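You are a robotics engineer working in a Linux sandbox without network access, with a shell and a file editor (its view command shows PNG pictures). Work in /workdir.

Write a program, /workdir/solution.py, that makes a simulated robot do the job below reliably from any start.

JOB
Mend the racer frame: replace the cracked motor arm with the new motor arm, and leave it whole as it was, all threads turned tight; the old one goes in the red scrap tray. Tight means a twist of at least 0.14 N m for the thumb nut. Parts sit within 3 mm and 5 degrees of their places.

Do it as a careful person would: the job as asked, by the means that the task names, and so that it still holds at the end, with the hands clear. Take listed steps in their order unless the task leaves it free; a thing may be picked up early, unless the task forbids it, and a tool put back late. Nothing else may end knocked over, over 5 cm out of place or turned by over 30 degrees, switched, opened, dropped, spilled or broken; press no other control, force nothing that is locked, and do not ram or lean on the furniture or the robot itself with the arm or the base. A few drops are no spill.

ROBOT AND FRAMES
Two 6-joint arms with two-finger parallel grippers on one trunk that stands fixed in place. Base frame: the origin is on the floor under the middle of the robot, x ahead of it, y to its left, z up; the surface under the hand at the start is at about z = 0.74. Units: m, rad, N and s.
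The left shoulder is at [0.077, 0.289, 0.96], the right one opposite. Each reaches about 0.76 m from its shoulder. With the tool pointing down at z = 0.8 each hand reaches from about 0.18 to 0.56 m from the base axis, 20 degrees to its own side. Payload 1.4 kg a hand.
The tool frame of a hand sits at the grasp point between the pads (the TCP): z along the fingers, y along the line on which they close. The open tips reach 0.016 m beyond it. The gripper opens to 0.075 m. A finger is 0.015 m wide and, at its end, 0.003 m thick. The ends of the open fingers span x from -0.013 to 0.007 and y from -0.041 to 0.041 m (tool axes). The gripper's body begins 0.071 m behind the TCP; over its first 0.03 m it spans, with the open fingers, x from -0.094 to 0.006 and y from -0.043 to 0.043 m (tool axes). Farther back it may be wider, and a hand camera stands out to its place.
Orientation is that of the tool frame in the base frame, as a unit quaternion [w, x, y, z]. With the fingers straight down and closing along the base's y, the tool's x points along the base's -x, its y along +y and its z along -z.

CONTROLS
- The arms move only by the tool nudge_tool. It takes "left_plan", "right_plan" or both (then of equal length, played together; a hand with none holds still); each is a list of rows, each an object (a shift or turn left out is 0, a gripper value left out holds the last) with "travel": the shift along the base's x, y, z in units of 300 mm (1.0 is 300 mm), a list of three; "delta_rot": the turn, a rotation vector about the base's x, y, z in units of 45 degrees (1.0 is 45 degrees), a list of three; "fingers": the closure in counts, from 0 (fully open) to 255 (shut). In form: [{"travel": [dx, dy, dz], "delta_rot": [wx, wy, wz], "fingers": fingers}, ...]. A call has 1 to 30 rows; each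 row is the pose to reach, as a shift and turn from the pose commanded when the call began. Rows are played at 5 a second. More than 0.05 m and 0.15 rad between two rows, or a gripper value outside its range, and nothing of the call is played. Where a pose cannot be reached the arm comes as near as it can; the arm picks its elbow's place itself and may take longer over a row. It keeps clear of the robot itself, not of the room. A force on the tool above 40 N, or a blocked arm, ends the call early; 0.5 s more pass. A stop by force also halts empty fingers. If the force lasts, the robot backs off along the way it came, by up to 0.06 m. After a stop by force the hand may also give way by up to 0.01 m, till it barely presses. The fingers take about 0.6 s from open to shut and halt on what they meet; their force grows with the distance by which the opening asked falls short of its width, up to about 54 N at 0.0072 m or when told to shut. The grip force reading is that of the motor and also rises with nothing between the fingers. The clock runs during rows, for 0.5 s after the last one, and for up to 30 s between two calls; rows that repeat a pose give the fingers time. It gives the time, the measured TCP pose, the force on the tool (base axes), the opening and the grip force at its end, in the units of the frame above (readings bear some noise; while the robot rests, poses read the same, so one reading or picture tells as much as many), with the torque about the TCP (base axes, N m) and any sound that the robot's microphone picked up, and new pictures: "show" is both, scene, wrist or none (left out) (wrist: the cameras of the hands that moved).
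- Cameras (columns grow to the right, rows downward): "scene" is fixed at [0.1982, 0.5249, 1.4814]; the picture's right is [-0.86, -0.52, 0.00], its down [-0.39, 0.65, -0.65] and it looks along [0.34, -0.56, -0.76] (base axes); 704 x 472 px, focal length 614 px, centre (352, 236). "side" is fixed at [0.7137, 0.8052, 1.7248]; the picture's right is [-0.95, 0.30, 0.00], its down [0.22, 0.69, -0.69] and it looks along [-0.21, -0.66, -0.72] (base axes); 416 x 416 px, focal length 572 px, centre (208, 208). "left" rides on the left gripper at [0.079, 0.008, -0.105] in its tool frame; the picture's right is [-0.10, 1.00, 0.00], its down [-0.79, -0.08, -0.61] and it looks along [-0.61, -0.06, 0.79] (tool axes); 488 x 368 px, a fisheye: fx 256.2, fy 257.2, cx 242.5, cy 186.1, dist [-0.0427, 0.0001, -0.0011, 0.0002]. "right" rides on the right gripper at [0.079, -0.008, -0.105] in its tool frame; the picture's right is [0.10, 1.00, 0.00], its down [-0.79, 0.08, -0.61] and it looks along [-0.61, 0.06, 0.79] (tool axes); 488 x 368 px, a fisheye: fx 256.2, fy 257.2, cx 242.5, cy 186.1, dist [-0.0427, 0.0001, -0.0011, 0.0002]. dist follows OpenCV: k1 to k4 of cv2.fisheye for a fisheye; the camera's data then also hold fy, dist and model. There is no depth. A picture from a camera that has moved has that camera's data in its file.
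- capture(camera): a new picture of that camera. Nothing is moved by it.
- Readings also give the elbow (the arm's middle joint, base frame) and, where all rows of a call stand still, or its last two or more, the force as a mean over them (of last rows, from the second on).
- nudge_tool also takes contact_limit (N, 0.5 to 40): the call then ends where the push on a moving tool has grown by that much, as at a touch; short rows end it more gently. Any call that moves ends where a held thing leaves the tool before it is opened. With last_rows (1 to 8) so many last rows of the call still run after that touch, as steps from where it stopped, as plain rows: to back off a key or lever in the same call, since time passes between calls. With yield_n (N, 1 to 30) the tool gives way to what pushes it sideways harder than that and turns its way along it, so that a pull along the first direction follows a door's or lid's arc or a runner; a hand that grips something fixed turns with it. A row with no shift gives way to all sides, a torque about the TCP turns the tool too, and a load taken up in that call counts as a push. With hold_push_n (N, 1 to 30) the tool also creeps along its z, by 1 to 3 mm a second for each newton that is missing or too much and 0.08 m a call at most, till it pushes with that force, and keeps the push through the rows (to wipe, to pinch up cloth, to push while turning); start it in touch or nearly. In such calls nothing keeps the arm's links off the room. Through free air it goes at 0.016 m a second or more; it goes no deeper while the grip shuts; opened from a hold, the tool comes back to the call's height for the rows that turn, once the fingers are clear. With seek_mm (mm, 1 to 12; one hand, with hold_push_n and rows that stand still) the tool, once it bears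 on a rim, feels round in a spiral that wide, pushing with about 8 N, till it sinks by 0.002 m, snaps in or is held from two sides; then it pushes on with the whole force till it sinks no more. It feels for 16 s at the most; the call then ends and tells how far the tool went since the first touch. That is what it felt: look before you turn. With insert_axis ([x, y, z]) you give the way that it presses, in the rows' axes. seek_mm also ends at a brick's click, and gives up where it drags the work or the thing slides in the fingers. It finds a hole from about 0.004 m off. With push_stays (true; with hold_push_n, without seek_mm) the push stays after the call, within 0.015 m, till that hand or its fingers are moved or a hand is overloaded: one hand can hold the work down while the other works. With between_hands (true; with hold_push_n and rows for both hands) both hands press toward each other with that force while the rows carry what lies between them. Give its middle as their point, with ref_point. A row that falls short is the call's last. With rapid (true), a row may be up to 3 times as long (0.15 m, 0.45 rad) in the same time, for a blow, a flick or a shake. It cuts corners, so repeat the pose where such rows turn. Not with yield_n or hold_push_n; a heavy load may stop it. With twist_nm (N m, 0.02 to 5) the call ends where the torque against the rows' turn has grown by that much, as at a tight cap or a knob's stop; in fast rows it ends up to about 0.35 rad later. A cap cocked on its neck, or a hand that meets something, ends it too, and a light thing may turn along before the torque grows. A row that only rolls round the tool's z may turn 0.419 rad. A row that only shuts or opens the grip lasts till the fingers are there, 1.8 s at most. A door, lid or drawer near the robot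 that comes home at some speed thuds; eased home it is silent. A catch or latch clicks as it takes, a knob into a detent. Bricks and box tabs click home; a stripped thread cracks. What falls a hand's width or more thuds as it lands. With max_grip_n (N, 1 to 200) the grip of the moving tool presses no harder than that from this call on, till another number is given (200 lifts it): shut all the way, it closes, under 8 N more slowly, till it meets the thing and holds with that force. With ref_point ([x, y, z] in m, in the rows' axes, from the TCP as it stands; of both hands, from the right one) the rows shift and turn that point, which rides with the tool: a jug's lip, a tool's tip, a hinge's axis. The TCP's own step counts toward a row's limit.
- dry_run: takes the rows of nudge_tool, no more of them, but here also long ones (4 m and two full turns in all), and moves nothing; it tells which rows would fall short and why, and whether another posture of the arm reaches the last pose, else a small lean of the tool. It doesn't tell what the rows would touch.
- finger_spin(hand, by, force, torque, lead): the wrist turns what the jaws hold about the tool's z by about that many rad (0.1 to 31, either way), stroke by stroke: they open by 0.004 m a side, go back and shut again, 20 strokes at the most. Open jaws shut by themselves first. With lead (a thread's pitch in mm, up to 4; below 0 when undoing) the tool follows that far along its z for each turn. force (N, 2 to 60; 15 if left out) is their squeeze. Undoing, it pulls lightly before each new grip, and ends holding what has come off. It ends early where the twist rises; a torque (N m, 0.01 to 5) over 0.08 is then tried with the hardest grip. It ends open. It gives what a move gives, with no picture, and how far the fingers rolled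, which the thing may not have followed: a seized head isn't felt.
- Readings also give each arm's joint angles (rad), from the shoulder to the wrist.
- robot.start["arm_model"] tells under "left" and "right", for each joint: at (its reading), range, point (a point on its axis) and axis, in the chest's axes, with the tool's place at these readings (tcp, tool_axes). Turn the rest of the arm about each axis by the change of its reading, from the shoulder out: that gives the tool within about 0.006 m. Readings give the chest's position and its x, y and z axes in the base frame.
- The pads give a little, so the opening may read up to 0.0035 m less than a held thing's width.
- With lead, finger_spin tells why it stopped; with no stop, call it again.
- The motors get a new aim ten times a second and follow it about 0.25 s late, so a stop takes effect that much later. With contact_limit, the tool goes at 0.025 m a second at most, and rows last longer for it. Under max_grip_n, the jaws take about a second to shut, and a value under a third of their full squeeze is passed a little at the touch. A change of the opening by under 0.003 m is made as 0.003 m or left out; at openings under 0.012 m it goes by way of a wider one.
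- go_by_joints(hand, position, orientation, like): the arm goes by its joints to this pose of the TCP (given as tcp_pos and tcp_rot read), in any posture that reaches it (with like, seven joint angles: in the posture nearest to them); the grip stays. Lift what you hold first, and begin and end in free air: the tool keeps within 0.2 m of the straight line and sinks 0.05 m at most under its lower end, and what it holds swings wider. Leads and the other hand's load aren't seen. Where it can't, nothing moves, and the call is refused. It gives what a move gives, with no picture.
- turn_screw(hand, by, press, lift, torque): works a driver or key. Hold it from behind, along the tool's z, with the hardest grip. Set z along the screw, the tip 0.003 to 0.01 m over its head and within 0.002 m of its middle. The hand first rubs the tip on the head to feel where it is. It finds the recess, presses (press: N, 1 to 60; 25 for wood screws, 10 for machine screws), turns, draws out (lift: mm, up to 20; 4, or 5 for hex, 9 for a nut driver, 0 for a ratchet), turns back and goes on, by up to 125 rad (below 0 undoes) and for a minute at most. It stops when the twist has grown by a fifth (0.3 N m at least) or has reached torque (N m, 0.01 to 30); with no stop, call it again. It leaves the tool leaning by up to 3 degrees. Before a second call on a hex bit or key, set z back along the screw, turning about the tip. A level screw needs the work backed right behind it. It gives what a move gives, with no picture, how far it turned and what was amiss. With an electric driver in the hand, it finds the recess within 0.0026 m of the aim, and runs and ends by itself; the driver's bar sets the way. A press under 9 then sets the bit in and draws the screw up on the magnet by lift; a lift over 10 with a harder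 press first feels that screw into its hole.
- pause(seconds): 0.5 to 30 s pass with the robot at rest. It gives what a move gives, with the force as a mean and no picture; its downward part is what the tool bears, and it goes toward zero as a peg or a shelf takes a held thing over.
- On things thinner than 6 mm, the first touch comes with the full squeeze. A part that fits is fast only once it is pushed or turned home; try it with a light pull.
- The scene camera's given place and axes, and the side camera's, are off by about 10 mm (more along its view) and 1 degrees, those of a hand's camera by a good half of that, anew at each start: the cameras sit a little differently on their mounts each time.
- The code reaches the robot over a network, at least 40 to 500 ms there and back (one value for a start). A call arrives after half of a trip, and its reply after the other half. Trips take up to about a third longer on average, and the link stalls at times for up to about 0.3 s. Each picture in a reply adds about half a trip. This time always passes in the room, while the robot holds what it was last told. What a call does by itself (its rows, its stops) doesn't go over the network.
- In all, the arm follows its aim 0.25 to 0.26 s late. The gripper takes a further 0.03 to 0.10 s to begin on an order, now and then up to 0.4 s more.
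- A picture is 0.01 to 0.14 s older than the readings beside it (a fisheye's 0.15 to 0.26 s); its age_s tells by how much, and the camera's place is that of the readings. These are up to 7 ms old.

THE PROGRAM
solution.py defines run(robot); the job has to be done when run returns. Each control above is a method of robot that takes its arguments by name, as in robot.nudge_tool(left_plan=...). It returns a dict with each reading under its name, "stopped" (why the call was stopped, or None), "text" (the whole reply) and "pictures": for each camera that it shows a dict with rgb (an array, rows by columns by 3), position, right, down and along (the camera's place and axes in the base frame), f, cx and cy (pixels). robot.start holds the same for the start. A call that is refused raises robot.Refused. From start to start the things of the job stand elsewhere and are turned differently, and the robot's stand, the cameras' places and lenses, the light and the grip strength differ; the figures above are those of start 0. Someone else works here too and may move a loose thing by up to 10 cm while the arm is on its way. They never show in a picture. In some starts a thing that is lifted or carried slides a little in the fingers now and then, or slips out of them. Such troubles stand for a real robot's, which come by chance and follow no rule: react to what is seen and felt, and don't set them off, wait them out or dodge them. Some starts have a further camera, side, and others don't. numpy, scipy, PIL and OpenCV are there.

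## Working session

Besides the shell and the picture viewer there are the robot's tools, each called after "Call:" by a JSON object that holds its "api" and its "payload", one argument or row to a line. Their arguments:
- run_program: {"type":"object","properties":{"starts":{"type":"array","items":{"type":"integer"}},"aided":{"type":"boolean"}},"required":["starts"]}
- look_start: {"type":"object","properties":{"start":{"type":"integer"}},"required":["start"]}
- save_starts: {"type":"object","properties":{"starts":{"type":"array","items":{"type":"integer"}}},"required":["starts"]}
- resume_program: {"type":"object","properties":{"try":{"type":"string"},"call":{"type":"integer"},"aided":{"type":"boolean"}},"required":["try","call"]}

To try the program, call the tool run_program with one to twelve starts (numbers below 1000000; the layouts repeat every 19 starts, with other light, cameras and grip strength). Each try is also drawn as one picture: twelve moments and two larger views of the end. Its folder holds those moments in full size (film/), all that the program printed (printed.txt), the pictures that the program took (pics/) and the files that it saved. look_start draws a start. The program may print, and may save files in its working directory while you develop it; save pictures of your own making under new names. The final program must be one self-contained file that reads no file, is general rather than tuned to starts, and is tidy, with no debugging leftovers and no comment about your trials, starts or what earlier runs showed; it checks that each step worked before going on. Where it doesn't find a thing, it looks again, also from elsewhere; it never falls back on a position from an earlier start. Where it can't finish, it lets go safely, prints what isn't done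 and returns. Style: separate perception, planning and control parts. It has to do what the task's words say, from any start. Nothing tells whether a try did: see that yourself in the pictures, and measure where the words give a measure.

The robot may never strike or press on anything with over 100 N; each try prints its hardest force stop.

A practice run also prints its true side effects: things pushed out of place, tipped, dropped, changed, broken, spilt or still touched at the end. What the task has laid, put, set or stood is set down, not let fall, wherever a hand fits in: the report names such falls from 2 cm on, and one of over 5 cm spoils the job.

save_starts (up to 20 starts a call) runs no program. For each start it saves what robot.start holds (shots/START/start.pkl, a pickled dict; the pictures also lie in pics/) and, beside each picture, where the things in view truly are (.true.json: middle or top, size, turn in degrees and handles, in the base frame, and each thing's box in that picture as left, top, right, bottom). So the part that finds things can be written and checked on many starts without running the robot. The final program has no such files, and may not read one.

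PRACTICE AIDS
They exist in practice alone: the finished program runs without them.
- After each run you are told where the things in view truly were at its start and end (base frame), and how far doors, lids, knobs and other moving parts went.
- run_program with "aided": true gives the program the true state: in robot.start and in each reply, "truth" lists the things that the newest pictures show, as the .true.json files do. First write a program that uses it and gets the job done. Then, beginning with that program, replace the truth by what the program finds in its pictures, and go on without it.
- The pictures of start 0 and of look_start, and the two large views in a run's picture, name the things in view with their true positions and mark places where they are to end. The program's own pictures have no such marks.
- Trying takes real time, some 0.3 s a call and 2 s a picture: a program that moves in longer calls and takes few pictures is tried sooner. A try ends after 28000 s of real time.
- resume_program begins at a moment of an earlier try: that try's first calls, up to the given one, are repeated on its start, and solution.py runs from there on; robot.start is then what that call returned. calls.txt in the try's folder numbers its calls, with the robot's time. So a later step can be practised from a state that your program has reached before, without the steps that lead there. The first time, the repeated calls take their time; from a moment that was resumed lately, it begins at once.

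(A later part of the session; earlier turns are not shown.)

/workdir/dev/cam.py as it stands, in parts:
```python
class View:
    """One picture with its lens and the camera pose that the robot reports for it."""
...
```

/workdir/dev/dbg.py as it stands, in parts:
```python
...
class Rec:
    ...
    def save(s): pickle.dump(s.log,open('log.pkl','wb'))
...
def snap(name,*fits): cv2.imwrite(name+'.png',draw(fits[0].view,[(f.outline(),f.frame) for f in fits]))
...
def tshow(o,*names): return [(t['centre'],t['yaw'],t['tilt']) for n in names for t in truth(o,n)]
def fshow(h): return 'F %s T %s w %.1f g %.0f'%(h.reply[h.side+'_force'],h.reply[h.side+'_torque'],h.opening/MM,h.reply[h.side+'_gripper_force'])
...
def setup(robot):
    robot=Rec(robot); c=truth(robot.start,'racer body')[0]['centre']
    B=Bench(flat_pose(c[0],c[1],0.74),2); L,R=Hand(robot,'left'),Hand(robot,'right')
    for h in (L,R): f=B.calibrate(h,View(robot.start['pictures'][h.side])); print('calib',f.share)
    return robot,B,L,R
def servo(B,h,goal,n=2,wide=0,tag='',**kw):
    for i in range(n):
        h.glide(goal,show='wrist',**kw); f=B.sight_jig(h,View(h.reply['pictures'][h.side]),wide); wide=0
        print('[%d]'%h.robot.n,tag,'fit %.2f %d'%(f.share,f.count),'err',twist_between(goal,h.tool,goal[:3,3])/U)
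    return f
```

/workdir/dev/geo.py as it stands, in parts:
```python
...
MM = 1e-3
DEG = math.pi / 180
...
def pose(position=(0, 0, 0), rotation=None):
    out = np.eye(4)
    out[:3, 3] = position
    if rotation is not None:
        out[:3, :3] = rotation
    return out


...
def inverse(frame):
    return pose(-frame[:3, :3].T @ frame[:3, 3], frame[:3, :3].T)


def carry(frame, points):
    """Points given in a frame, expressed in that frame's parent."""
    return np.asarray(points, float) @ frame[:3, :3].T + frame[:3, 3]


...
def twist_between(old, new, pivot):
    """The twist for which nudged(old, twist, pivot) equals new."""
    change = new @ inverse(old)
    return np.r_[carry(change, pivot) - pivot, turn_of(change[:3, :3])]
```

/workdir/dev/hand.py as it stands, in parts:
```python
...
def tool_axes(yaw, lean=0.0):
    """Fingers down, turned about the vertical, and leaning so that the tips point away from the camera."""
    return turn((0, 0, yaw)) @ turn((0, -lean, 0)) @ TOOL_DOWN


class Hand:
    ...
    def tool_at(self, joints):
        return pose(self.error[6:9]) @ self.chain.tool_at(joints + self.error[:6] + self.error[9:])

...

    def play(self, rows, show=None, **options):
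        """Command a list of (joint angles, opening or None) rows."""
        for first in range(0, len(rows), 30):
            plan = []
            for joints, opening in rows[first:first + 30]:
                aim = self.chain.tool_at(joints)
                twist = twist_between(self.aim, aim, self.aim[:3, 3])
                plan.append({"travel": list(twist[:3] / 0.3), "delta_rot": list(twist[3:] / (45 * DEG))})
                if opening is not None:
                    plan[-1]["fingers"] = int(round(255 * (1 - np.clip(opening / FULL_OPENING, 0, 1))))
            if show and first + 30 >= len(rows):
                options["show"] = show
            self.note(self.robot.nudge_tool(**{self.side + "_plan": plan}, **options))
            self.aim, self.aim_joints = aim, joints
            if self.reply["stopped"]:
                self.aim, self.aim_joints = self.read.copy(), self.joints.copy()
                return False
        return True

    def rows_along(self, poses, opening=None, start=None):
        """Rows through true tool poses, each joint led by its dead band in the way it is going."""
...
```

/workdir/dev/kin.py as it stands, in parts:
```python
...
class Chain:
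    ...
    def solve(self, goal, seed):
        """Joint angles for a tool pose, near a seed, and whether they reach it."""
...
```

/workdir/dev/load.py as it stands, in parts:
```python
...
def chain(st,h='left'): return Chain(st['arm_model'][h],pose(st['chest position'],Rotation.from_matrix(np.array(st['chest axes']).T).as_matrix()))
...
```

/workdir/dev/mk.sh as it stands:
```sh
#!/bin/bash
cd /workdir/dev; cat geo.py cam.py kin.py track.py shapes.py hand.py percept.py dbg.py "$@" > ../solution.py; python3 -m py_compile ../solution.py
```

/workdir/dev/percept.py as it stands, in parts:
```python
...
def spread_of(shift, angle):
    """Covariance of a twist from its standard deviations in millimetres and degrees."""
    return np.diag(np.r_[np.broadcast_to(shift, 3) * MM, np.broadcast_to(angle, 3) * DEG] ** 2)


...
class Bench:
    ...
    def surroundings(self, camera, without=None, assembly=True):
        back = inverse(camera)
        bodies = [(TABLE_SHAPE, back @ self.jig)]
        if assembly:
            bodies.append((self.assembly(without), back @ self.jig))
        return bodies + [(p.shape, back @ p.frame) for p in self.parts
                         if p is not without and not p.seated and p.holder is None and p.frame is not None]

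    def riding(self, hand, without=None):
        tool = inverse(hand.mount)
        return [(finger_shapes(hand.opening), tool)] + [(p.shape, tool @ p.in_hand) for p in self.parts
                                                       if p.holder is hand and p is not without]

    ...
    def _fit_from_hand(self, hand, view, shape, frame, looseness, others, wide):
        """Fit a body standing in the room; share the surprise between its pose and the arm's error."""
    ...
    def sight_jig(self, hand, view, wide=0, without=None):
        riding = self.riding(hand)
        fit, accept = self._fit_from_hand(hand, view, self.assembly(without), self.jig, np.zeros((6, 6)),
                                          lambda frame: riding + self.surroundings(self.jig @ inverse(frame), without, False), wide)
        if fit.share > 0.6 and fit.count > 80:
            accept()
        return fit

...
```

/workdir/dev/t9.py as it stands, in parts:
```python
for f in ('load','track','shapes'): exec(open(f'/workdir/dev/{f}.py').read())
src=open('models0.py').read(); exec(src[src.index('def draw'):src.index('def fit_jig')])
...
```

View /workdir/v/m.png

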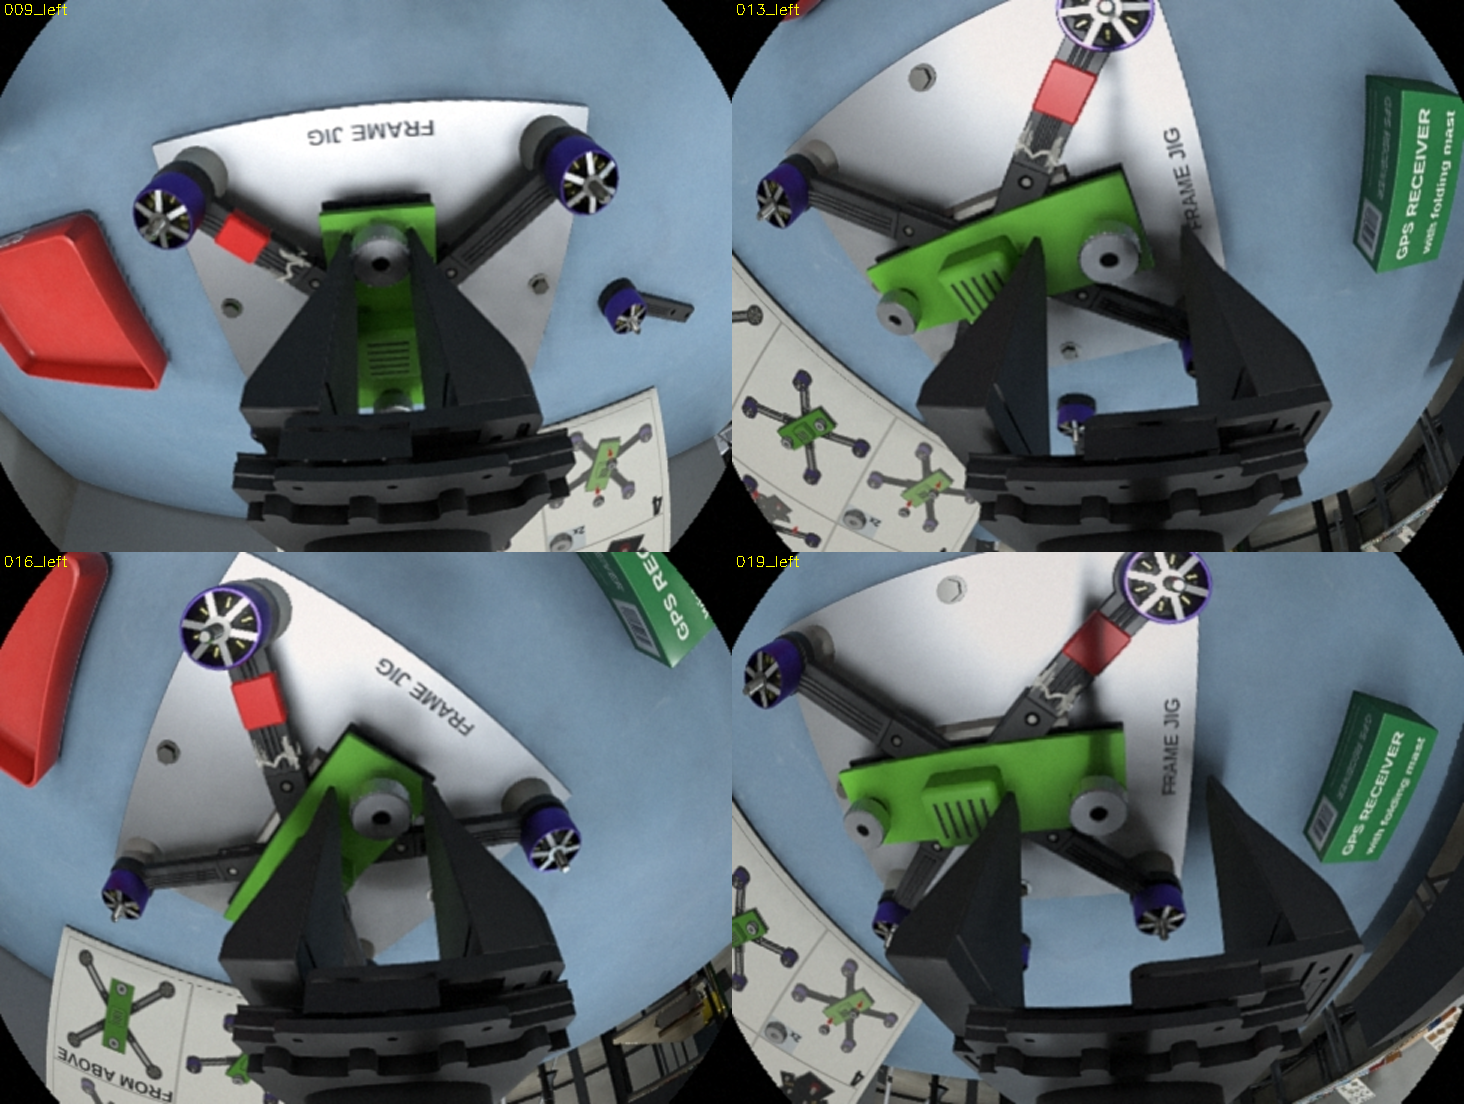

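```bash
cd /workdir/dev; cat > e4.py <<'EOF'
def pad_pose(tip,yaw,lean):
    """tool pose whose pad centre line passes through tip (x,y) and whose lowest point is at tip z"""
    R=tool_axes(yaw,lean); p=np.array(tip)-R@np.array([-0.5,0,10])*MM
    p[2]=tip[2]+(16*math.cos(lean)+5.5*abs(math.sin(lean)))*MM
    return pose(p,R)
def stroke(L,tip,y0,y1,lean,rise,**kw):
    n=math.ceil(abs(y1-y0)/0.14)
    return [pad_pose(tip+(0,0,rise*k/n),y0+(y1-y0)*k/n,lean) for k in range(1,n+1)]
def look_nut(B,L,nut,tag=''):
    v=View(L.reply['pictures']['left']); f=B.sight_jig(L,v,without=nut)
    nut.seated=False
    others=B.riding(L)+B.surroundings(L.camera,nut)
    g,acc=B._fit_from_hand(L,v,nut.shape,nut.frame,spread_of((1,1,2),(0,0,0)),lambda _:others,0)
    if g.share>0.5: nut.frame=acc()
    print('[%d]'%L.robot.n,tag,'%.2f %.2f'%(f.share,g.share),'nut',(inverse(B.jig)@nut.frame)[:3,3]/MM,'in tool',carry(inverse(L.tool),carry(nut.frame,(0,0,0.01)))/MM,tshow(L.reply,'thumb nut')[0],tshow(L.reply,'racer body'),fshow(L))
    return f,g
def run(robot):
    robot,B,L,R=setup(robot)
    try:
        nut=B.nuts[0]; nut.frame=B.jig@nut.seat; lean=15*DEG; y0,y1=-55*DEG,40*DEG
        tip=nut.frame[:3,3]+(0,0,0.004)
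        servo(B,L,pad_pose(tip+(0,0,0.10),y0,lean),1,16,opening=0.034)
        servo(B,L,pad_pose(tip+(0,0,0.03),y0,lean),1)
        servo(B,L,pad_pose(tip,y0,lean),2,step=0.01)
        for k in range(34):
            tip=nut.frame[:3,3]+(0,0,0.004)
            rows=L.rows_along(stroke(L,tip,y0,y1,lean,0.00025),0.0)
            L.play([(L.aim_joints,0.0)]*5+rows+rows[-1:],max_grip_n=25,show='wrist' if k>16 or k<2 else None)
            if k>16 or k<2: look_nut(B,L,nut,'   end')
            rows=L.rows_along(stroke(L,tip+(0,0,0.00025),y1,y0,lean,0),0.032)
            L.play([(L.aim_joints,0.032)]*2+rows+rows[-1:],show='wrist')
            f,g=look_nut(B,L,nut,k)
            if k%8==0: snap('s%d'%k,f,g)
    finally: robot.save()
EOF
./mk.sh e4.py
```

```text
(no output)
```

Call:
{"api": "run_program", "payload": {
  "starts": [3],
  "aided": true
}}

```text
start 3: the program crashed; ended at 18 s after 6 calls; force stops 0; side effects: ar nut1 is still touched; picture: runs/005_start3/film.png
truly, at the start (base frame, m): motor arm middle [0.529, 0.101, 0.78], turned -45.0 degrees; motor arm middle [0.529, 0.199, 0.78], turned 45.0 degrees; motor arm middle [0.431, 0.199, 0.78], turned 135.0 degrees; motor arm middle [0.515, 0.344, 0.757], turned -107.0 degrees; clamp plate middle [0.48, 0.15, 0.779], turned -90.0 degrees; thumb nut middle [0.428, 0.15, 0.781], turned -90.0 degrees; thumb nut middle [0.532, 0.15, 0.781], turned -90.0 degrees; cracked motor arm middle [0.431, 0.101, 0.78], turned -135.0 degrees; red scrap tray top [0.47, -0.1, 0.744], turned -90.0 degrees; receiver box middle [0.265, 0.17, 0.755], turned -96.0 degrees; racer body middle [0.48, 0.15, 0.763], turned -90.0 degrees; scrap tray middle [0.47, -0.1, 0.754], turned -90.0 degrees
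truly, at the end (base frame, m): motor arm middle [0.529, 0.101, 0.78], turned -45.0 degrees; motor arm middle [0.529, 0.199, 0.781], turned 45.0 degrees; motor arm middle [0.43, 0.199, 0.781], turned 135.0 degrees; motor arm middle [0.515, 0.344, 0.757], turned -107.0 degrees; clamp plate middle [0.48, 0.15, 0.779], turned -90.0 degrees; thumb nut middle [0.428, 0.15, 0.781], turned 3.0 degrees; thumb nut middle [0.532, 0.15, 0.781], turned -90.0 degrees; cracked motor arm middle [0.431, 0.101, 0.78], turned -135.0 degrees; red scrap tray top [0.47, -0.1, 0.744], turned -90.0 degrees; racer body middle [0.48, 0.15, 0.763], turned -90.0 degrees; receiver box middle [0.265, 0.17, 0.755], turned -96.0 degrees; scrap tray middle [0.47, -0.1, 0.754], turned -90.0 degrees; leaflet middle [0.773, 0.231, 0.873], turned -78.0 degrees
calib 0.925531914893617
calib 0.92
[1]  fit 0.96 921 err [ 0.76  3.7   0.55  2.55 -1.17  0.22]
[2]  fit 0.89 786 err [-2.52 -1.86 -1.4  -0.06  0.3  -0.32]
[3]  fit 0.87 570 err [-2.19 -0.55 -1.85  0.14  0.44 -0.2 ]
[4]  fit 0.88 586 err [ 0.28 -0.19 -1.65 -0.04 -0.01  0.03]
[5]    end 0.66 0.96 nut [-52.18   0.33  32.76] in tool [ 0.72 -0.12 11.49] ([0.428, 0.15, 0.781], 3.0, 0) [([0.48, 0.15, 0.763], -90.0, 0)] F [-1.5, 1.0, -0.1] T [-0.1, -0.05, -0.03] w 20.8 g 21
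Traceback (most recent call last):
  File "solution.py", line 723, in run
    L.play([(L.aim_joints,0.032)]*2+rows+rows[-1:],show='wrist')
    ~~~~~~^^^^^^^^^^^^^^^^^^^^^^^^^^^^^^^^^^^^^^^^^^^^^^^^^^^^^^
  File "solution.py", line 497, in play
    self.note(self.robot.nudge_tool(**{self.side + "_plan": plan}, **options))
              ~~~~~~~~~~~~~~~~~~~~~^^^^^^^^^^^^^^^^^^^^^^^^^^^^^^^^^^^^^^^^^^
  File "solution.py", line 660, in f
    o=getattr(s._r,name)(**kw); s.log.append((name,kw,o)); s.n+=1
Refused: row 3 steps farther than a row can; nothing moved
```

```bash
cd /workdir; grep -v '>' runs/005*/printed.txt | cut -c1-210 | head -32
```

```text
calib 0.925531914893617
calib 0.92
[1]  fit 0.96 921 err [ 0.76  3.7   0.55  2.55 -1.17  0.22]
[2]  fit 0.89 786 err [-2.52 -1.86 -1.4  -0.06  0.3  -0.32]
[3]  fit 0.87 570 err [-2.19 -0.55 -1.85  0.14  0.44 -0.2 ]
[4]  fit 0.88 586 err [ 0.28 -0.19 -1.65 -0.04 -0.01  0.03]
[5]    end 0.66 0.96 nut [-52.18   0.33  32.76] in tool [ 0.72 -0.12 11.49] ([0.428, 0.15, 0.781], 3.0, 0) [([0.48, 0.15, 0.763], -90.0, 0)] F [-1.5, 1.0, -0.1] T [-0.1, -0.05, -0.03] w 20.8 g 21
Traceback (most recent call last):
  File "solution.py", line 723, in run
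    L.play([(L.aim_joints,0.032)]*2+rows+rows[-1:],show='wrist')
    ~~~~~~^^^^^^^^^^^^^^^^^^^^^^^^^^^^^^^^^^^^^^^^^^^^^^^^^^^^^^
  File "solution.py", line 497, in play
    self.note(self.robot.nudge_tool(**{self.side + "_plan": plan}, **options))
              ~~~~~~~~~~~~~~~~~~~~~^^^^^^^^^^^^^^^^^^^^^^^^^^^^^^^^^^^^^^^^^^
  File "solution.py", line 660, in f
    o=getattr(s._r,name)(**kw); s.log.append((name,kw,o)); s.n+=1
Refused: row 3 steps farther than a row can; nothing moved
```

```bash
cd /workdir/dev; python3 - <<'EOF'
s=open('hand.py').read()
s=s.replace('''        for first in range(0, len(rows), 30):
            plan = []''','''        rows = self._short_rows(rows)
        for first in range(0, len(rows), 30):
            plan = []''')
s=s.replace('''    def play(self''','''    def _short_rows(self, rows):
        """The same rows, with any that is longer than the robot takes cut in pieces."""
        out, last, last_pose = [], self.aim_joints, self.aim
        for joints, opening in rows:
            aim = self.chain.tool_at(joints)
            twist = twist_between(last_pose, aim, last_pose[:3, 3])
            count = max(1, math.ceil(max(np.linalg.norm(twist[:3]) / 0.046, np.linalg.norm(twist[3:]) / 0.147)))
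            out += [(last + (joints - last) * k / count, opening) for k in range(1, count + 1)]
            last, last_pose = joints, aim
        return out

    def play(self''')
open('hand.py','w').write(s)
s=open('e4.py').read().replace('/0.14)','/0.125)').replace("tip=nut.frame[:3,3]+(0,0,0.004)\n            rows=L.rows_along(stroke(L,tip,y0,y1,lean,0.00025),0.0)","tip=nut.frame[:3,3]+(0,0,0.004)\n            rows=L.rows_along(stroke(L,tip-(0,0,0.001),y0,y1,lean,0.0),0.0)")
open('e4.py','w').write(s)
EOF
./mk.sh e4.py
```

```text
(no output)
```

Call:
{"api": "run_program", "payload": {
  "starts": [3],
  "aided": true
}}

```text
start 3: the program ran to its end; ended at 375 s after 72 calls; force stops 0; side effects: none; picture: runs/006_start3/film.png
truly, at the start (base frame, m): motor arm middle [0.529, 0.101, 0.78], turned -45.0 degrees; motor arm middle [0.529, 0.199, 0.78], turned 45.0 degrees; motor arm middle [0.431, 0.199, 0.78], turned 135.0 degrees; motor arm middle [0.515, 0.344, 0.757], turned -107.0 degrees; clamp plate middle [0.48, 0.15, 0.779], turned -90.0 degrees; thumb nut middle [0.428, 0.15, 0.781], turned -90.0 degrees; thumb nut middle [0.532, 0.15, 0.781], turned -90.0 degrees; cracked motor arm middle [0.431, 0.101, 0.78], turned -135.0 degrees; red scrap tray top [0.47, -0.1, 0.744], turned -90.0 degrees; receiver box middle [0.265, 0.17, 0.755], turned -96.0 degrees; racer body middle [0.48, 0.15, 0.763], turned -90.0 degrees; scrap tray middle [0.47, -0.1, 0.754], turned -90.0 degrees
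truly, at the end (base frame, m): motor arm middle [0.529, 0.101, 0.78], turned -46.0 degrees; motor arm middle [0.529, 0.199, 0.78], turned 44.0 degrees; motor arm middle [0.43, 0.198, 0.78], turned 136.0 degrees; motor arm middle [0.515, 0.344, 0.757], turned -107.0 degrees; clamp plate middle [0.48, 0.15, 0.779], turned -90.0 degrees; thumb nut middle [0.428, 0.149, 0.787], turned -94.0 degrees; thumb nut middle [0.532, 0.15, 0.781], turned -89.0 degrees; cracked motor arm middle [0.431, 0.1, 0.78], turned -135.0 degrees; red scrap tray top [0.47, -0.1, 0.744], turned -90.0 degrees; racer body middle [0.48, 0.15, 0.763], turned -89.0 degrees; receiver box middle [0.265, 0.17, 0.755], turned -96.0 degrees; scrap tray middle [0.47, -0.1, 0.754], turned -90.0 degrees; leaflet middle [0.773, 0.231, 0.873], turned -78.0 degrees
63] in tool [-2.77  1.08  9.58] ([0.429, 0.149, 0.787], 56.0, 0) [([0.48, 0.15, 0.763], -89.0, 0)] F [-0.9, 0.5, 0.5] T [0.04, 0.0, 0.01] w 31.7 g 0
[61]    end 0.62 0.97 nut [-51.98   1.02  38.64] in tool [-3.23 -0.05 11.3 ] ([0.428, 0.149, 0.787], 148.0, 1) [([0.48, 0.15, 0.763], -89.0, 0)] F [-0.2, -0.1, 0.3] T [-0.01, -0.03, 0.01] w 20.8 g 21
[62] 28 0.76 0.85 nut [-51.99   0.28  38.55] in tool [-3.92 -1.01  9.62] ([0.428, 0.149, 0.787], 148.0, 0) [([0.48, 0.15, 0.763], -89.0, 0)] F [-2.6, 1.0, -0.7] T [0.01, -0.04, 0.01] w 31.7 g 0
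[63]    end 0.61 1.00 nut [-52.1    0.89  39.92] in tool [-3.65 -0.18 10.11] ([0.429, 0.15, 0.788], -116.0, 1) [([0.48, 0.15, 0.763], -90.0, 0)] F [-2.4, 1.0, -0.4] T [-0.01, -0.03, -0.02] w 21.1 g 20
[64] 29 0.75 0.95 nut [-51.79   1.53  39.15] in tool [-2.75  1.9   9.08] ([0.429, 0.15, 0.787], -116.0, 0) [([0.48, 0.15, 0.763], -90.0, 0)] F [-1.4, 0.5, 0.6] T [0.02, -0.03, 0.03] w 32.0 g 0
[65]    end 0.63 1.00 nut [-51.55   1.36  38.46] in tool [-3.98  0.04 11.2 ] ([0.429, 0.15, 0.787], -19.0, 1) [([0.48, 0.15, 0.763], -90.0, 0)] F [-0.4, -0.3, 0.1] T [-0.02, 0.0, -0.01] w 21.1 g 22
[66] 30 0.75 0.95 nut [-51.38   0.89  38.34] in tool [-3.51  0.8  11.38] ([0.429, 0.15, 0.787], -19.0, 0) [([0.48, 0.15, 0.763], -90.0, 0)] F [-0.5, 0.1, -0.1] T [-0.02, -0.08, 0.02] w 32.0 g 0
[67]    end 0.66 1.00 nut [-51.47   1.13  38.55] in tool [-4.98 -0.03 12.84] ([0.429, 0.15, 0.787], 77.0, 1) [([0.48, 0.15, 0.763], -90.0, 0)] F [-1.8, 0.0, 1.5] T [-0.03, 0.01, -0.03] w 21.1 g 21
[68] 31 0.76 0.92 nut [-51.3    0.32  38.29] in tool [-2.9   0.16  9.04] ([0.429, 0.15, 0.787], 77.0, 0) [([0.48, 0.15, 0.763], -90.0, 0)] F [-2.1, 0.4, 0.8] T [0.05, -0.05, 0.03] w 32.0 g 0
[69]    end 0.63 0.94 nut [-51.7    1.11  38.49] in tool [-3.29  0.1   9.86] ([0.429, 0.15, 0.787], 173.0, 1) [([0.48, 0.15, 0.763], -90.0, 0)] F [-2.8, 1.2, 0.1] T [-0.05, 0.01, 0.01] w 20.8 g 22
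[70] 32 0.77 0.90 nut [-51.52   1.05  38.67] in tool [-1.58  1.73  9.31] ([0.429, 0.15, 0.787], 173.0, 0) [([0.48, 0.15, 0.763], -90.0, 0)] F [-1.4, 0.3, 0.3] T [0.01, -0.03, 0.03] w 31.7 g 0
[71]    end 0.64 0.97 nut [-51.9    1.15  38.62] in tool [-3.24 -0.09 11.36] ([0.428, 0.149, 0.787], -94.0, 1) [([0.48, 0.15, 0.763], -89.0, 0)] F [-2.4, 1.0, -0.2] T [-0.03, -0.01, -0.02] w 20.8 g 22
[72] 33 0.75 0.90 nut [-52.19   1.47  39.31] in tool [-2.57  0.02  8.44] ([0.428, 0.149, 0.787], -94.0, 0) [([0.48, 0.15, 0.763], -89.0, 0)] F [-2.2, 0.0, 0.0] T [0.01, -0.01, 0.02] w 31.7 g 0
```

```bash
cd /workdir; grep -v '>' runs/006*/printed.txt | cut -c1-200 | sed -n 7,32p
```

```text
[5]    end 0.61 0.92 nut [-52.44   0.6   32.68] in tool [-3.48  0.03 11.73] ([0.428, 0.15, 0.781], 3.0, 0) [([0.48, 0.15, 0.763], -89.0, 0)] F [-1.2, 0.4, -0.1] T [-0.06, -0.02, -0.04] w 21.1 g 21
[6] 0 0.79 0.80 nut [-52.1    0.49  32.8 ] in tool [-1.59 -0.23 10.64] ([0.428, 0.15, 0.781], 3.0, 0) [([0.48, 0.15, 0.763], -90.0, 0)] F [-1.1, -0.3, 0.4] T [0.04, -0.03, 0.04] w 32.0 g 0
[7]    end 0.65 0.94 nut [-52.25   0.71  33.01] in tool [-2.43  0.12 11.84] ([0.428, 0.149, 0.781], 98.0, 0) [([0.48, 0.15, 0.763], -89.0, 0)] F [-0.3, 0.6, 1.6] T [0.05, 0.08, -0.02] w 21.1 g 22
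[8] 1 0.77 0.88 nut [-52.53   0.83  33.74] in tool [-1.9  -0.44  9.09] ([0.428, 0.15, 0.781], 97.0, 0) [([0.48, 0.15, 0.763], -90.0, 0)] F [-1.2, -0.3, 0.6] T [0.0, -0.03, 0.01] w 32.0 g 0
[10] 2 0.74 0.77 nut [-52.21   0.73  33.54] in tool [-0.77  0.75 10.96] ([0.428, 0.15, 0.782], -168.0, 0) [([0.48, 0.15, 0.763], -90.0, 0)] F [-0.9, -0.6, 0.3] T [0.02, 0.01, 0.04] w 32.0 g 0
[12] 3 0.76 0.78 nut [-52.11   0.32  33.65] in tool [-2.65  0.31 11.1 ] ([0.428, 0.149, 0.782], -71.0, 0) [([0.48, 0.15, 0.763], -90.0, 0)] F [-2.3, 0.6, 0.0] T [0.01, -0.06, 0.06] w 31.7 g 0
[14] 4 0.77 0.89 nut [-51.69   0.16  34.05] in tool [-1.35  1.05 10.44] ([0.428, 0.149, 0.782], 24.0, 0) [([0.48, 0.15, 0.763], -89.0, 0)] F [-2.5, 1.0, -0.2] T [0.01, -0.06, 0.0] w 31.7 g 0
[16] 5 0.78 0.92 nut [-51.84  -0.42  33.91] in tool [-1.96  0.33 10.53] ([0.428, 0.149, 0.782], 119.0, 0) [([0.48, 0.15, 0.763], -89.0, 0)] F [-0.6, 0.4, -0.5] T [0.01, -0.03, 0.04] w 31.7 g 0
[18] 6 0.77 0.83 nut [-51.55  -0.16  33.83] in tool [-1.03  1.27 10.76] ([0.428, 0.149, 0.783], -147.0, 0) [([0.48, 0.15, 0.763], -89.0, 0)] F [-0.6, 0.1, 0.0] T [0.01, -0.04, 0.0] w 32.0 g 0
[20] 7 0.77 0.86 nut [-51.77  -0.17  34.13] in tool [-0.4   1.26 10.62] ([0.428, 0.149, 0.783], -53.0, 0) [([0.48, 0.15, 0.763], -90.0, 0)] F [-1.4, -0.8, -0.2] T [-0.02, 0.03, 0.04] w 32.0 g 0
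[22] 8 0.73 0.90 nut [-51.71  -0.47  34.18] in tool [-1.88  0.83 10.22] ([0.428, 0.149, 0.783], 43.0, 0) [([0.48, 0.15, 0.763], -90.0, 0)] F [-1.5, 1.2, 0.8] T [-0.02, -0.05, 0.05] w 32.0 g 0
[24] 9 0.77 0.81 nut [-51.75  -0.09  34.56] in tool [0.16 1.14 9.51] ([0.428, 0.149, 0.783], 138.0, 0) [([0.48, 0.15, 0.763], -90.0, 0)] F [-2.1, -0.1, 0.2] T [-0.01, -0.01, 0.04] w 31.7 g 0
[26] 10 0.80 0.85 nut [-51.71  -0.51  34.88] in tool [-1.15  0.22 10.59] ([0.428, 0.149, 0.784], -126.0, 0) [([0.48, 0.15, 0.763], -89.0, 0)] F [-1.2, 0.6, -0.3] T [0.02, -0.02, 0.02] w 31.7 g 0
[28] 11 0.79 0.85 nut [-51.67  -0.66  34.9 ] in tool [-1.24  0.62 10.43] ([0.428, 0.149, 0.784], -31.0, 0) [([0.48, 0.15, 0.763], -89.0, 0)] F [0.5, -0.1, -0.3] T [0.03, -0.02, -0.04] w 31.7 g 0
[30] 12 0.79 0.90 nut [-51.53  -0.43  35.28] in tool [-1.12  0.94  9.81] ([0.428, 0.149, 0.784], 63.0, 0) [([0.48, 0.15, 0.763], -89.0, 0)] F [-3.1, 0.9, 0.3] T [0.06, -0.03, 0.01] w 31.7 g 0
[32] 13 0.79 0.88 nut [-51.56  -0.5   35.44] in tool [-1.26  1.11 10.59] ([0.428, 0.149, 0.785], 158.0, 0) [([0.48, 0.15, 0.763], -89.0, 0)] F [-0.9, 0.5, -0.3] T [-0.02, -0.02, -0.02] w 32.0 g 0
[34] 14 0.77 0.91 nut [-51.36  -1.09  35.39] in tool [-2.15  0.41 10.25] ([0.428, 0.149, 0.785], -107.0, 0) [([0.48, 0.15, 0.763], -89.0, 0)] F [-1.4, 0.4, 0.5] T [0.0, -0.02, 0.06] w 32.0 g 0
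[36] 15 0.78 0.86 nut [-51.33  -1.18  35.51] in tool [-1.2  -0.23 10.4 ] ([0.428, 0.149, 0.785], -11.0, 0) [([0.48, 0.15, 0.763], -89.0, 0)] F [-0.4, -1.0, 0.4] T [0.02, 0.03, 0.0] w 31.7 g 0
[38] 16 0.81 0.90 nut [-51.28  -0.81  35.66] in tool [-0.3   1.11  9.95] ([0.428, 0.149, 0.785], 84.0, 0) [([0.48, 0.15, 0.763], -89.0, 0)] F [-0.8, -0.3, -0.2] T [0.01, -0.04, 0.03] w 31.7 g 0
[39]    end 0.64 1.00 nut [-52.08   0.61  37.42] in tool [-0.98 -0.24  9.62] ([0.428, 0.149, 0.786], 179.0, 0) [([0.48, 0.15, 0.763], -89.0, 0)] F [-2.7, 1.3, 1.1] T [-0.05, -0.11, -0.04] w 20.8 g 21
[40] 17 0.78 0.86 nut [-52.19   0.56  37.5 ] in tool [-0.93  0.75  7.46] ([0.428, 0.149, 0.786], 178.0, 0) [([0.48, 0.15, 0.763], -89.0, 0)] F [-1.8, 0.9, 0.1] T [0.06, -0.06, 0.02] w 31.7 g 0
[41]    end 0.63 1.00 nut [-52.45   0.94  37.88] in tool [-1.87  0.06  9.66] ([0.428, 0.149, 0.786], -87.0, 0) [([0.48, 0.15, 0.763], -89.0, 0)] F [-2.1, 1.2, -0.3] T [-0.05, -0.02, -0.02] w 20.8 g 22
[42] 18 0.76 0.94 nut [-52.46   0.96  38.22] in tool [-1.77  1.15  8.25] ([0.428, 0.149, 0.786], -87.0, 0) [([0.48, 0.15, 0.763], -89.0, 0)] F [-1.4, 0.8, 0.5] T [0.03, -0.04, 0.04] w 31.7 g 0
[43]    end 0.60 1.00 nut [-52.47   0.96  38.35] in tool [-3.1  -0.06 10.19] ([0.428, 0.149, 0.786], 8.0, 0) [([0.48, 0.15, 0.763], -89.0, 0)] F [-2.0, 1.1, -0.7] T [-0.05, 0.0, 0.0] w 21.1 g 22
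[44] 19 0.73 0.94 nut [-52.09   0.44  37.85] in tool [-2.57  0.67 10.33] ([0.428, 0.149, 0.786], 8.0, 0) [([0.48, 0.15, 0.763], -89.0, 0)] F [-0.9, 0.0, 0.0] T [0.01, -0.05, 0.0] w 32.0 g 0
[45]    end 0.62 0.97 nut [-52.27   0.9   38.27] in tool [-3.77  0.04 11.37] ([0.428, 0.149, 0.786], 104.0, 0) [([0.48, 0.15, 0.763], -89.0, 0)] F [-2.0, 0.8, 0.7] T [-0.01, 0.04, -0.05] w 21.1 g 22
```

```bash
cd /workdir/dev; cat > t11.py <<'EOF'
for f in ('load','hand'): exec(open(f'/workdir/dev/{f}.py').read())
s=open('e4.py').read(); exec(s[:s.index('def stroke')])
st=pickle.load(open('/workdir/shots/0/start.pkl','rb')); ch=chain(st)
for p in [(0.582,0.05),(0.582,0.1),(0.582,0.15),(0.532,0.05),(0.532,0.15),(0.532,0.2),(0.478,0.05),(0.478,0.15),(0.428,0.05),(0.428,0.2)]:
    txt=''
    for lean in (0,10,15,20,25,30,35,40):
        ok=[]
        for yaw in range(-150,151,5):
            q,r=ch.solve(pad_pose((p[0],p[1],0.777),yaw*DEG,lean*DEG),np.array([0.4,0.9,1.2,0.9,1.57,np.clip(0.4+yaw*DEG,-2,2)]))
            if r and q[2]>0.45 and (q-ch.limits[:,0]).min()>0.1 and (ch.limits[:,1]-q).min()>0.1: ok.append(yaw)
        runs=[g for g in np.split(np.array(ok),np.flatnonzero(np.diff(ok)>5)+1) if len(g)]
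        txt+=' %d:'%lean+','.join('%d..%d'%(g[0],g[-1]) for g in runs)
    print(p,txt)
EOF
python3 t11.py
```

```text
(0.582, 0.05)  0: 10: 15: 20: 25:-65..10 30:-75..25 35:-85..30 40:-85..35
(0.582, 0.1)  0: 10: 15: 20:-65..20 25:-80..35 30:-85..45 35:-90..45 40:-90..50
(0.582, 0.15)  0:-130..-130,100..100 10: 15:-60..30 20:-80..50 25:-90..55 30:-90..60 35:-90..60 40:-90..60
(0.532, 0.05)  0:-140..-130,75..85 10: 15:-100..40 20:-105..50 25:-105..50 30:-110..50 35:-110..50 40:-105..50
(0.532, 0.15)  0:-130..-65,30..95 10:-130..95 15:-125..90 20:-125..90 25:-120..85 30:-115..80 35:-115..75 40:-110..75
(0.532, 0.2)  0:-125..105 10:-125..100 15:-120..95 20:-120..95 25:-115..90 30:-115..90 35:-110..85 40:-105..85
(0.478, 0.05)  0:-145..-55,-10..85 10:-140..80 15:-140..80 20:-135..75 25:-135..75 30:-130..70 35:-130..65 40:-125..65
(0.478, 0.15)  0:-135..95 10:-130..90 15:-130..90 20:-125..85 25:-125..85 30:-120..80 35:-120..80 40:-115..75
(0.428, 0.05)  0:-150..80 10:-145..75 15:-145..75 20:-140..70 25:-140..70 30:-135..65 35:-130..65 40:-130..60
(0.428, 0.2)  0:-130..100 10:-125..95 15:-125..95 20:-120..90 25:-120..90 30:-115..85 35:-110..80 40:-110..80
```

```bash
cd /workdir; ls; ls dev runs; wc -l dev/*.py; cat dev/mk.sh; cat dev/geo.py dev/cam.py dev/kin.py
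```

```text
__pycache__
dev
pics
runs
shots
solution.py
start0
v
dev:
ba.py
base.py
cam.py
dbg.py
e1.py
e2.py
e3.py
e4.py
geo.py
hand.py
kin.py
load.py
mk.sh
models0.py
mont.py
percept.py
shapes.py
t1.py
t10.py
t11.py
t2.py
t3.py
t4.py
t5.py
t6.py
t7.py
t8.py
t9.py
track.py

runs:
002_start1
003_start3
004_start3
005_start3
006_start3
   34 dev/ba.py
   37 dev/base.py
   47 dev/cam.py
   40 dev/dbg.py
   18 dev/e1.py
   24 dev/e2.py
   14 dev/e3.py
   34 dev/e4.py
   65 dev/geo.py
  127 dev/hand.py
   46 dev/kin.py
    9 dev/load.py
   56 dev/models0.py
   17 dev/mont.py
  119 dev/percept.py
   52 dev/shapes.py
   30 dev/t1.py
   18 dev/t10.py
   13 dev/t11.py
   10 dev/t2.py
   10 dev/t3.py
    9 dev/t4.py
    9 dev/t5.py
   36 dev/t6.py
   14 dev/t7.py
    6 dev/t8.py
   24 dev/t9.py
  208 dev/track.py
 1126 total
#!/bin/bash
cd /workdir/dev; cat geo.py cam.py kin.py track.py shapes.py hand.py percept.py dbg.py "$@" > ../solution.py; python3 -m py_compile ../solution.py
import copy
import math

import cv2
import numpy as np
from scipy.spatial import ConvexHull
from scipy.spatial.transform import Rotation

MM = 1e-3
DEG = math.pi / 180


def turn(vector):
    """Rotation matrix of a rotation vector."""
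    return Rotation.from_rotvec(vector).as_matrix()


def turn_of(matrix):
    """Rotation vector of a rotation matrix."""
    return Rotation.from_matrix(matrix).as_rotvec()


def pose(position=(0, 0, 0), rotation=None):
    out = np.eye(4)
    out[:3, 3] = position
    if rotation is not None:
        out[:3, :3] = rotation
    return out


def flat_pose(x, y, z, yaw=0.0):
    return pose((x, y, z), turn((0, 0, yaw)))


def inverse(frame):
    return pose(-frame[:3, :3].T @ frame[:3, 3], frame[:3, :3].T)


def carry(frame, points):
    """Points given in a frame, expressed in that frame's parent."""
    return np.asarray(points, float) @ frame[:3, :3].T + frame[:3, 3]


def yaw_of(frame):
    return math.atan2(frame[1, 0], frame[0, 0])


def wrap(angle):
    return (angle + math.pi) % (2 * math.pi) - math.pi


def unit(vectors):
    return vectors / (np.linalg.norm(vectors, axis=-1, keepdims=True) + 1e-12)


def nudged(frame, twist, pivot):
    """A frame shifted by twist[:3] and turned by twist[3:] about a pivot, all in its parent's axes."""
    rotation = turn(twist[3:])
    return pose(pivot + twist[:3] - rotation @ pivot, rotation) @ frame


def twist_between(old, new, pivot):
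    """The twist for which nudged(old, twist, pivot) equals new."""
    change = new @ inverse(old)
    return np.r_[carry(change, pivot) - pivot, turn_of(change[:3, :3])]
class View:
    """One picture with its lens and the camera pose that the robot reports for it."""

    def __init__(self, picture):
        self.rgb = np.asarray(picture["rgb"], np.float32)
        self.focal = np.array([picture["f"], picture.get("fy", picture["f"])], float)
        self.fisheye = picture.get("model") == "fisheye"
        self.centre = np.array([picture["cx"], picture["cy"]], float) - (0.0 if self.fisheye else 0.5)
        self.dist = np.asarray(picture["dist"], float) if self.fisheye else np.zeros(4)
        axes = np.column_stack([picture["right"], picture["down"], picture["along"]])
        self.reported = pose(picture["position"], Rotation.from_matrix(axes).as_matrix())

    def _bent(self, angle):
        square = angle * angle
        k = self.dist
        return angle * (1 + square * (k[0] + square * (k[1] + square * (k[2] + square * k[3]))))

    def project(self, points):
        """Pixels of points given in the camera's frame."""
        off_axis = np.hypot(points[..., 0], points[..., 1]) + 1e-12
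        if self.fisheye:
            radius = self._bent(np.arctan2(off_axis, points[..., 2]))
        else:
            radius = off_axis / np.maximum(points[..., 2], 1e-6)
        return points[..., :2] * (radius / off_axis)[..., None] * self.focal + self.centre

    def rays(self, pixels):
        """Unit directions of pixels in the camera's frame."""
        plane = (np.asarray(pixels, float) - self.centre) / self.focal
        radius = np.linalg.norm(plane, axis=-1) + 1e-12
        angle = radius.copy() if self.fisheye else np.arctan(radius)
        for _ in range(6 if self.fisheye else 0):
            angle = np.minimum(angle + radius - self._bent(angle), 1.6)
        return np.concatenate([plane * (np.sin(angle) / radius)[..., None], np.cos(angle)[..., None]], -1)

    def shows(self, pixels, margin=4):
        height, width = self.rgb.shape[:2]
        inside = (pixels >= margin).all(-1) & (pixels[..., 0] < width - margin) & (pixels[..., 1] < height - margin)
        if self.fisheye:
            inside &= np.linalg.norm((pixels - self.centre) / self.focal, axis=-1) < 0.96
        return inside

    def on_plane(self, camera, pixels, height):
        """Where the rays of pixels meet a level plane, for a camera pose in the base frame."""
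        rays = self.rays(pixels) @ camera[:3, :3].T
        reach = (height - camera[2, 3]) / np.minimum(rays[..., 2], -0.05)
        return camera[:3, 3] + rays * reach[..., None]
MOVING_JOINTS = [0, 1, 3, 4, 5, 6]


class Chain:
    """Forward and inverse kinematics of one arm, as its motors read it."""

    def __init__(self, model, chest):
        self.zero = np.array(model["at"])[MOVING_JOINTS]
        self.limits = np.array(model["range"])[MOVING_JOINTS]
        self.points = carry(chest, np.array(model["point"])[MOVING_JOINTS])
        self.axes = unit(np.array(model["axis"])[MOVING_JOINTS] @ chest[:3, :3].T)
        tool_axes = Rotation.from_matrix(np.array(model["tool_axes"]).T).as_matrix()
        self.tool = chest @ pose(model["tcp"], tool_axes)

    def shifted(self, offsets):
        """The same arm with its joints lying off their readings by these offsets."""
        other = copy.copy(self)
        other.zero = self.zero - offsets
        return other

    def forward(self, joints):
        """The tool's pose, and its twist about the TCP for a unit turn of each joint."""
        rotations = turn(self.axes * (joints - self.zero)[:, None])
        frame, axes, points = np.eye(4), np.empty((6, 3)), np.empty((6, 3))
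        for i, rotation in enumerate(rotations):
            axes[i], points[i] = frame[:3, :3] @ self.axes[i], carry(frame, self.points[i])
            frame = frame @ pose(self.points[i] - rotation @ self.points[i], rotation)
        tool = frame @ self.tool
        return tool, np.hstack([np.cross(axes, tool[:3, 3] - points), axes]).T

    def tool_at(self, joints):
        return self.forward(joints)[0]

    def solve(self, goal, seed):
        """Joint angles for a tool pose, near a seed, and whether they reach it."""
        joints = np.array(seed, float)
        weights = np.array([1, 1, 1, 0.2, 0.2, 0.2])
        for _ in range(60):
            tool, jacobian = self.forward(joints)
            error = twist_between(tool, goal, tool[:3, 3]) * weights
            if np.linalg.norm(error) < 2e-6:
                return joints, True
            jacobian = jacobian * weights[:, None]
            step = np.linalg.solve(jacobian.T @ jacobian + 1e-5 * np.eye(6), jacobian.T @ error)
            joints = np.clip(joints + step / max(1.0, np.abs(step).max() / 0.3), *self.limits.T)
        return joints, bool(np.linalg.norm(error) < 2e-4)
```

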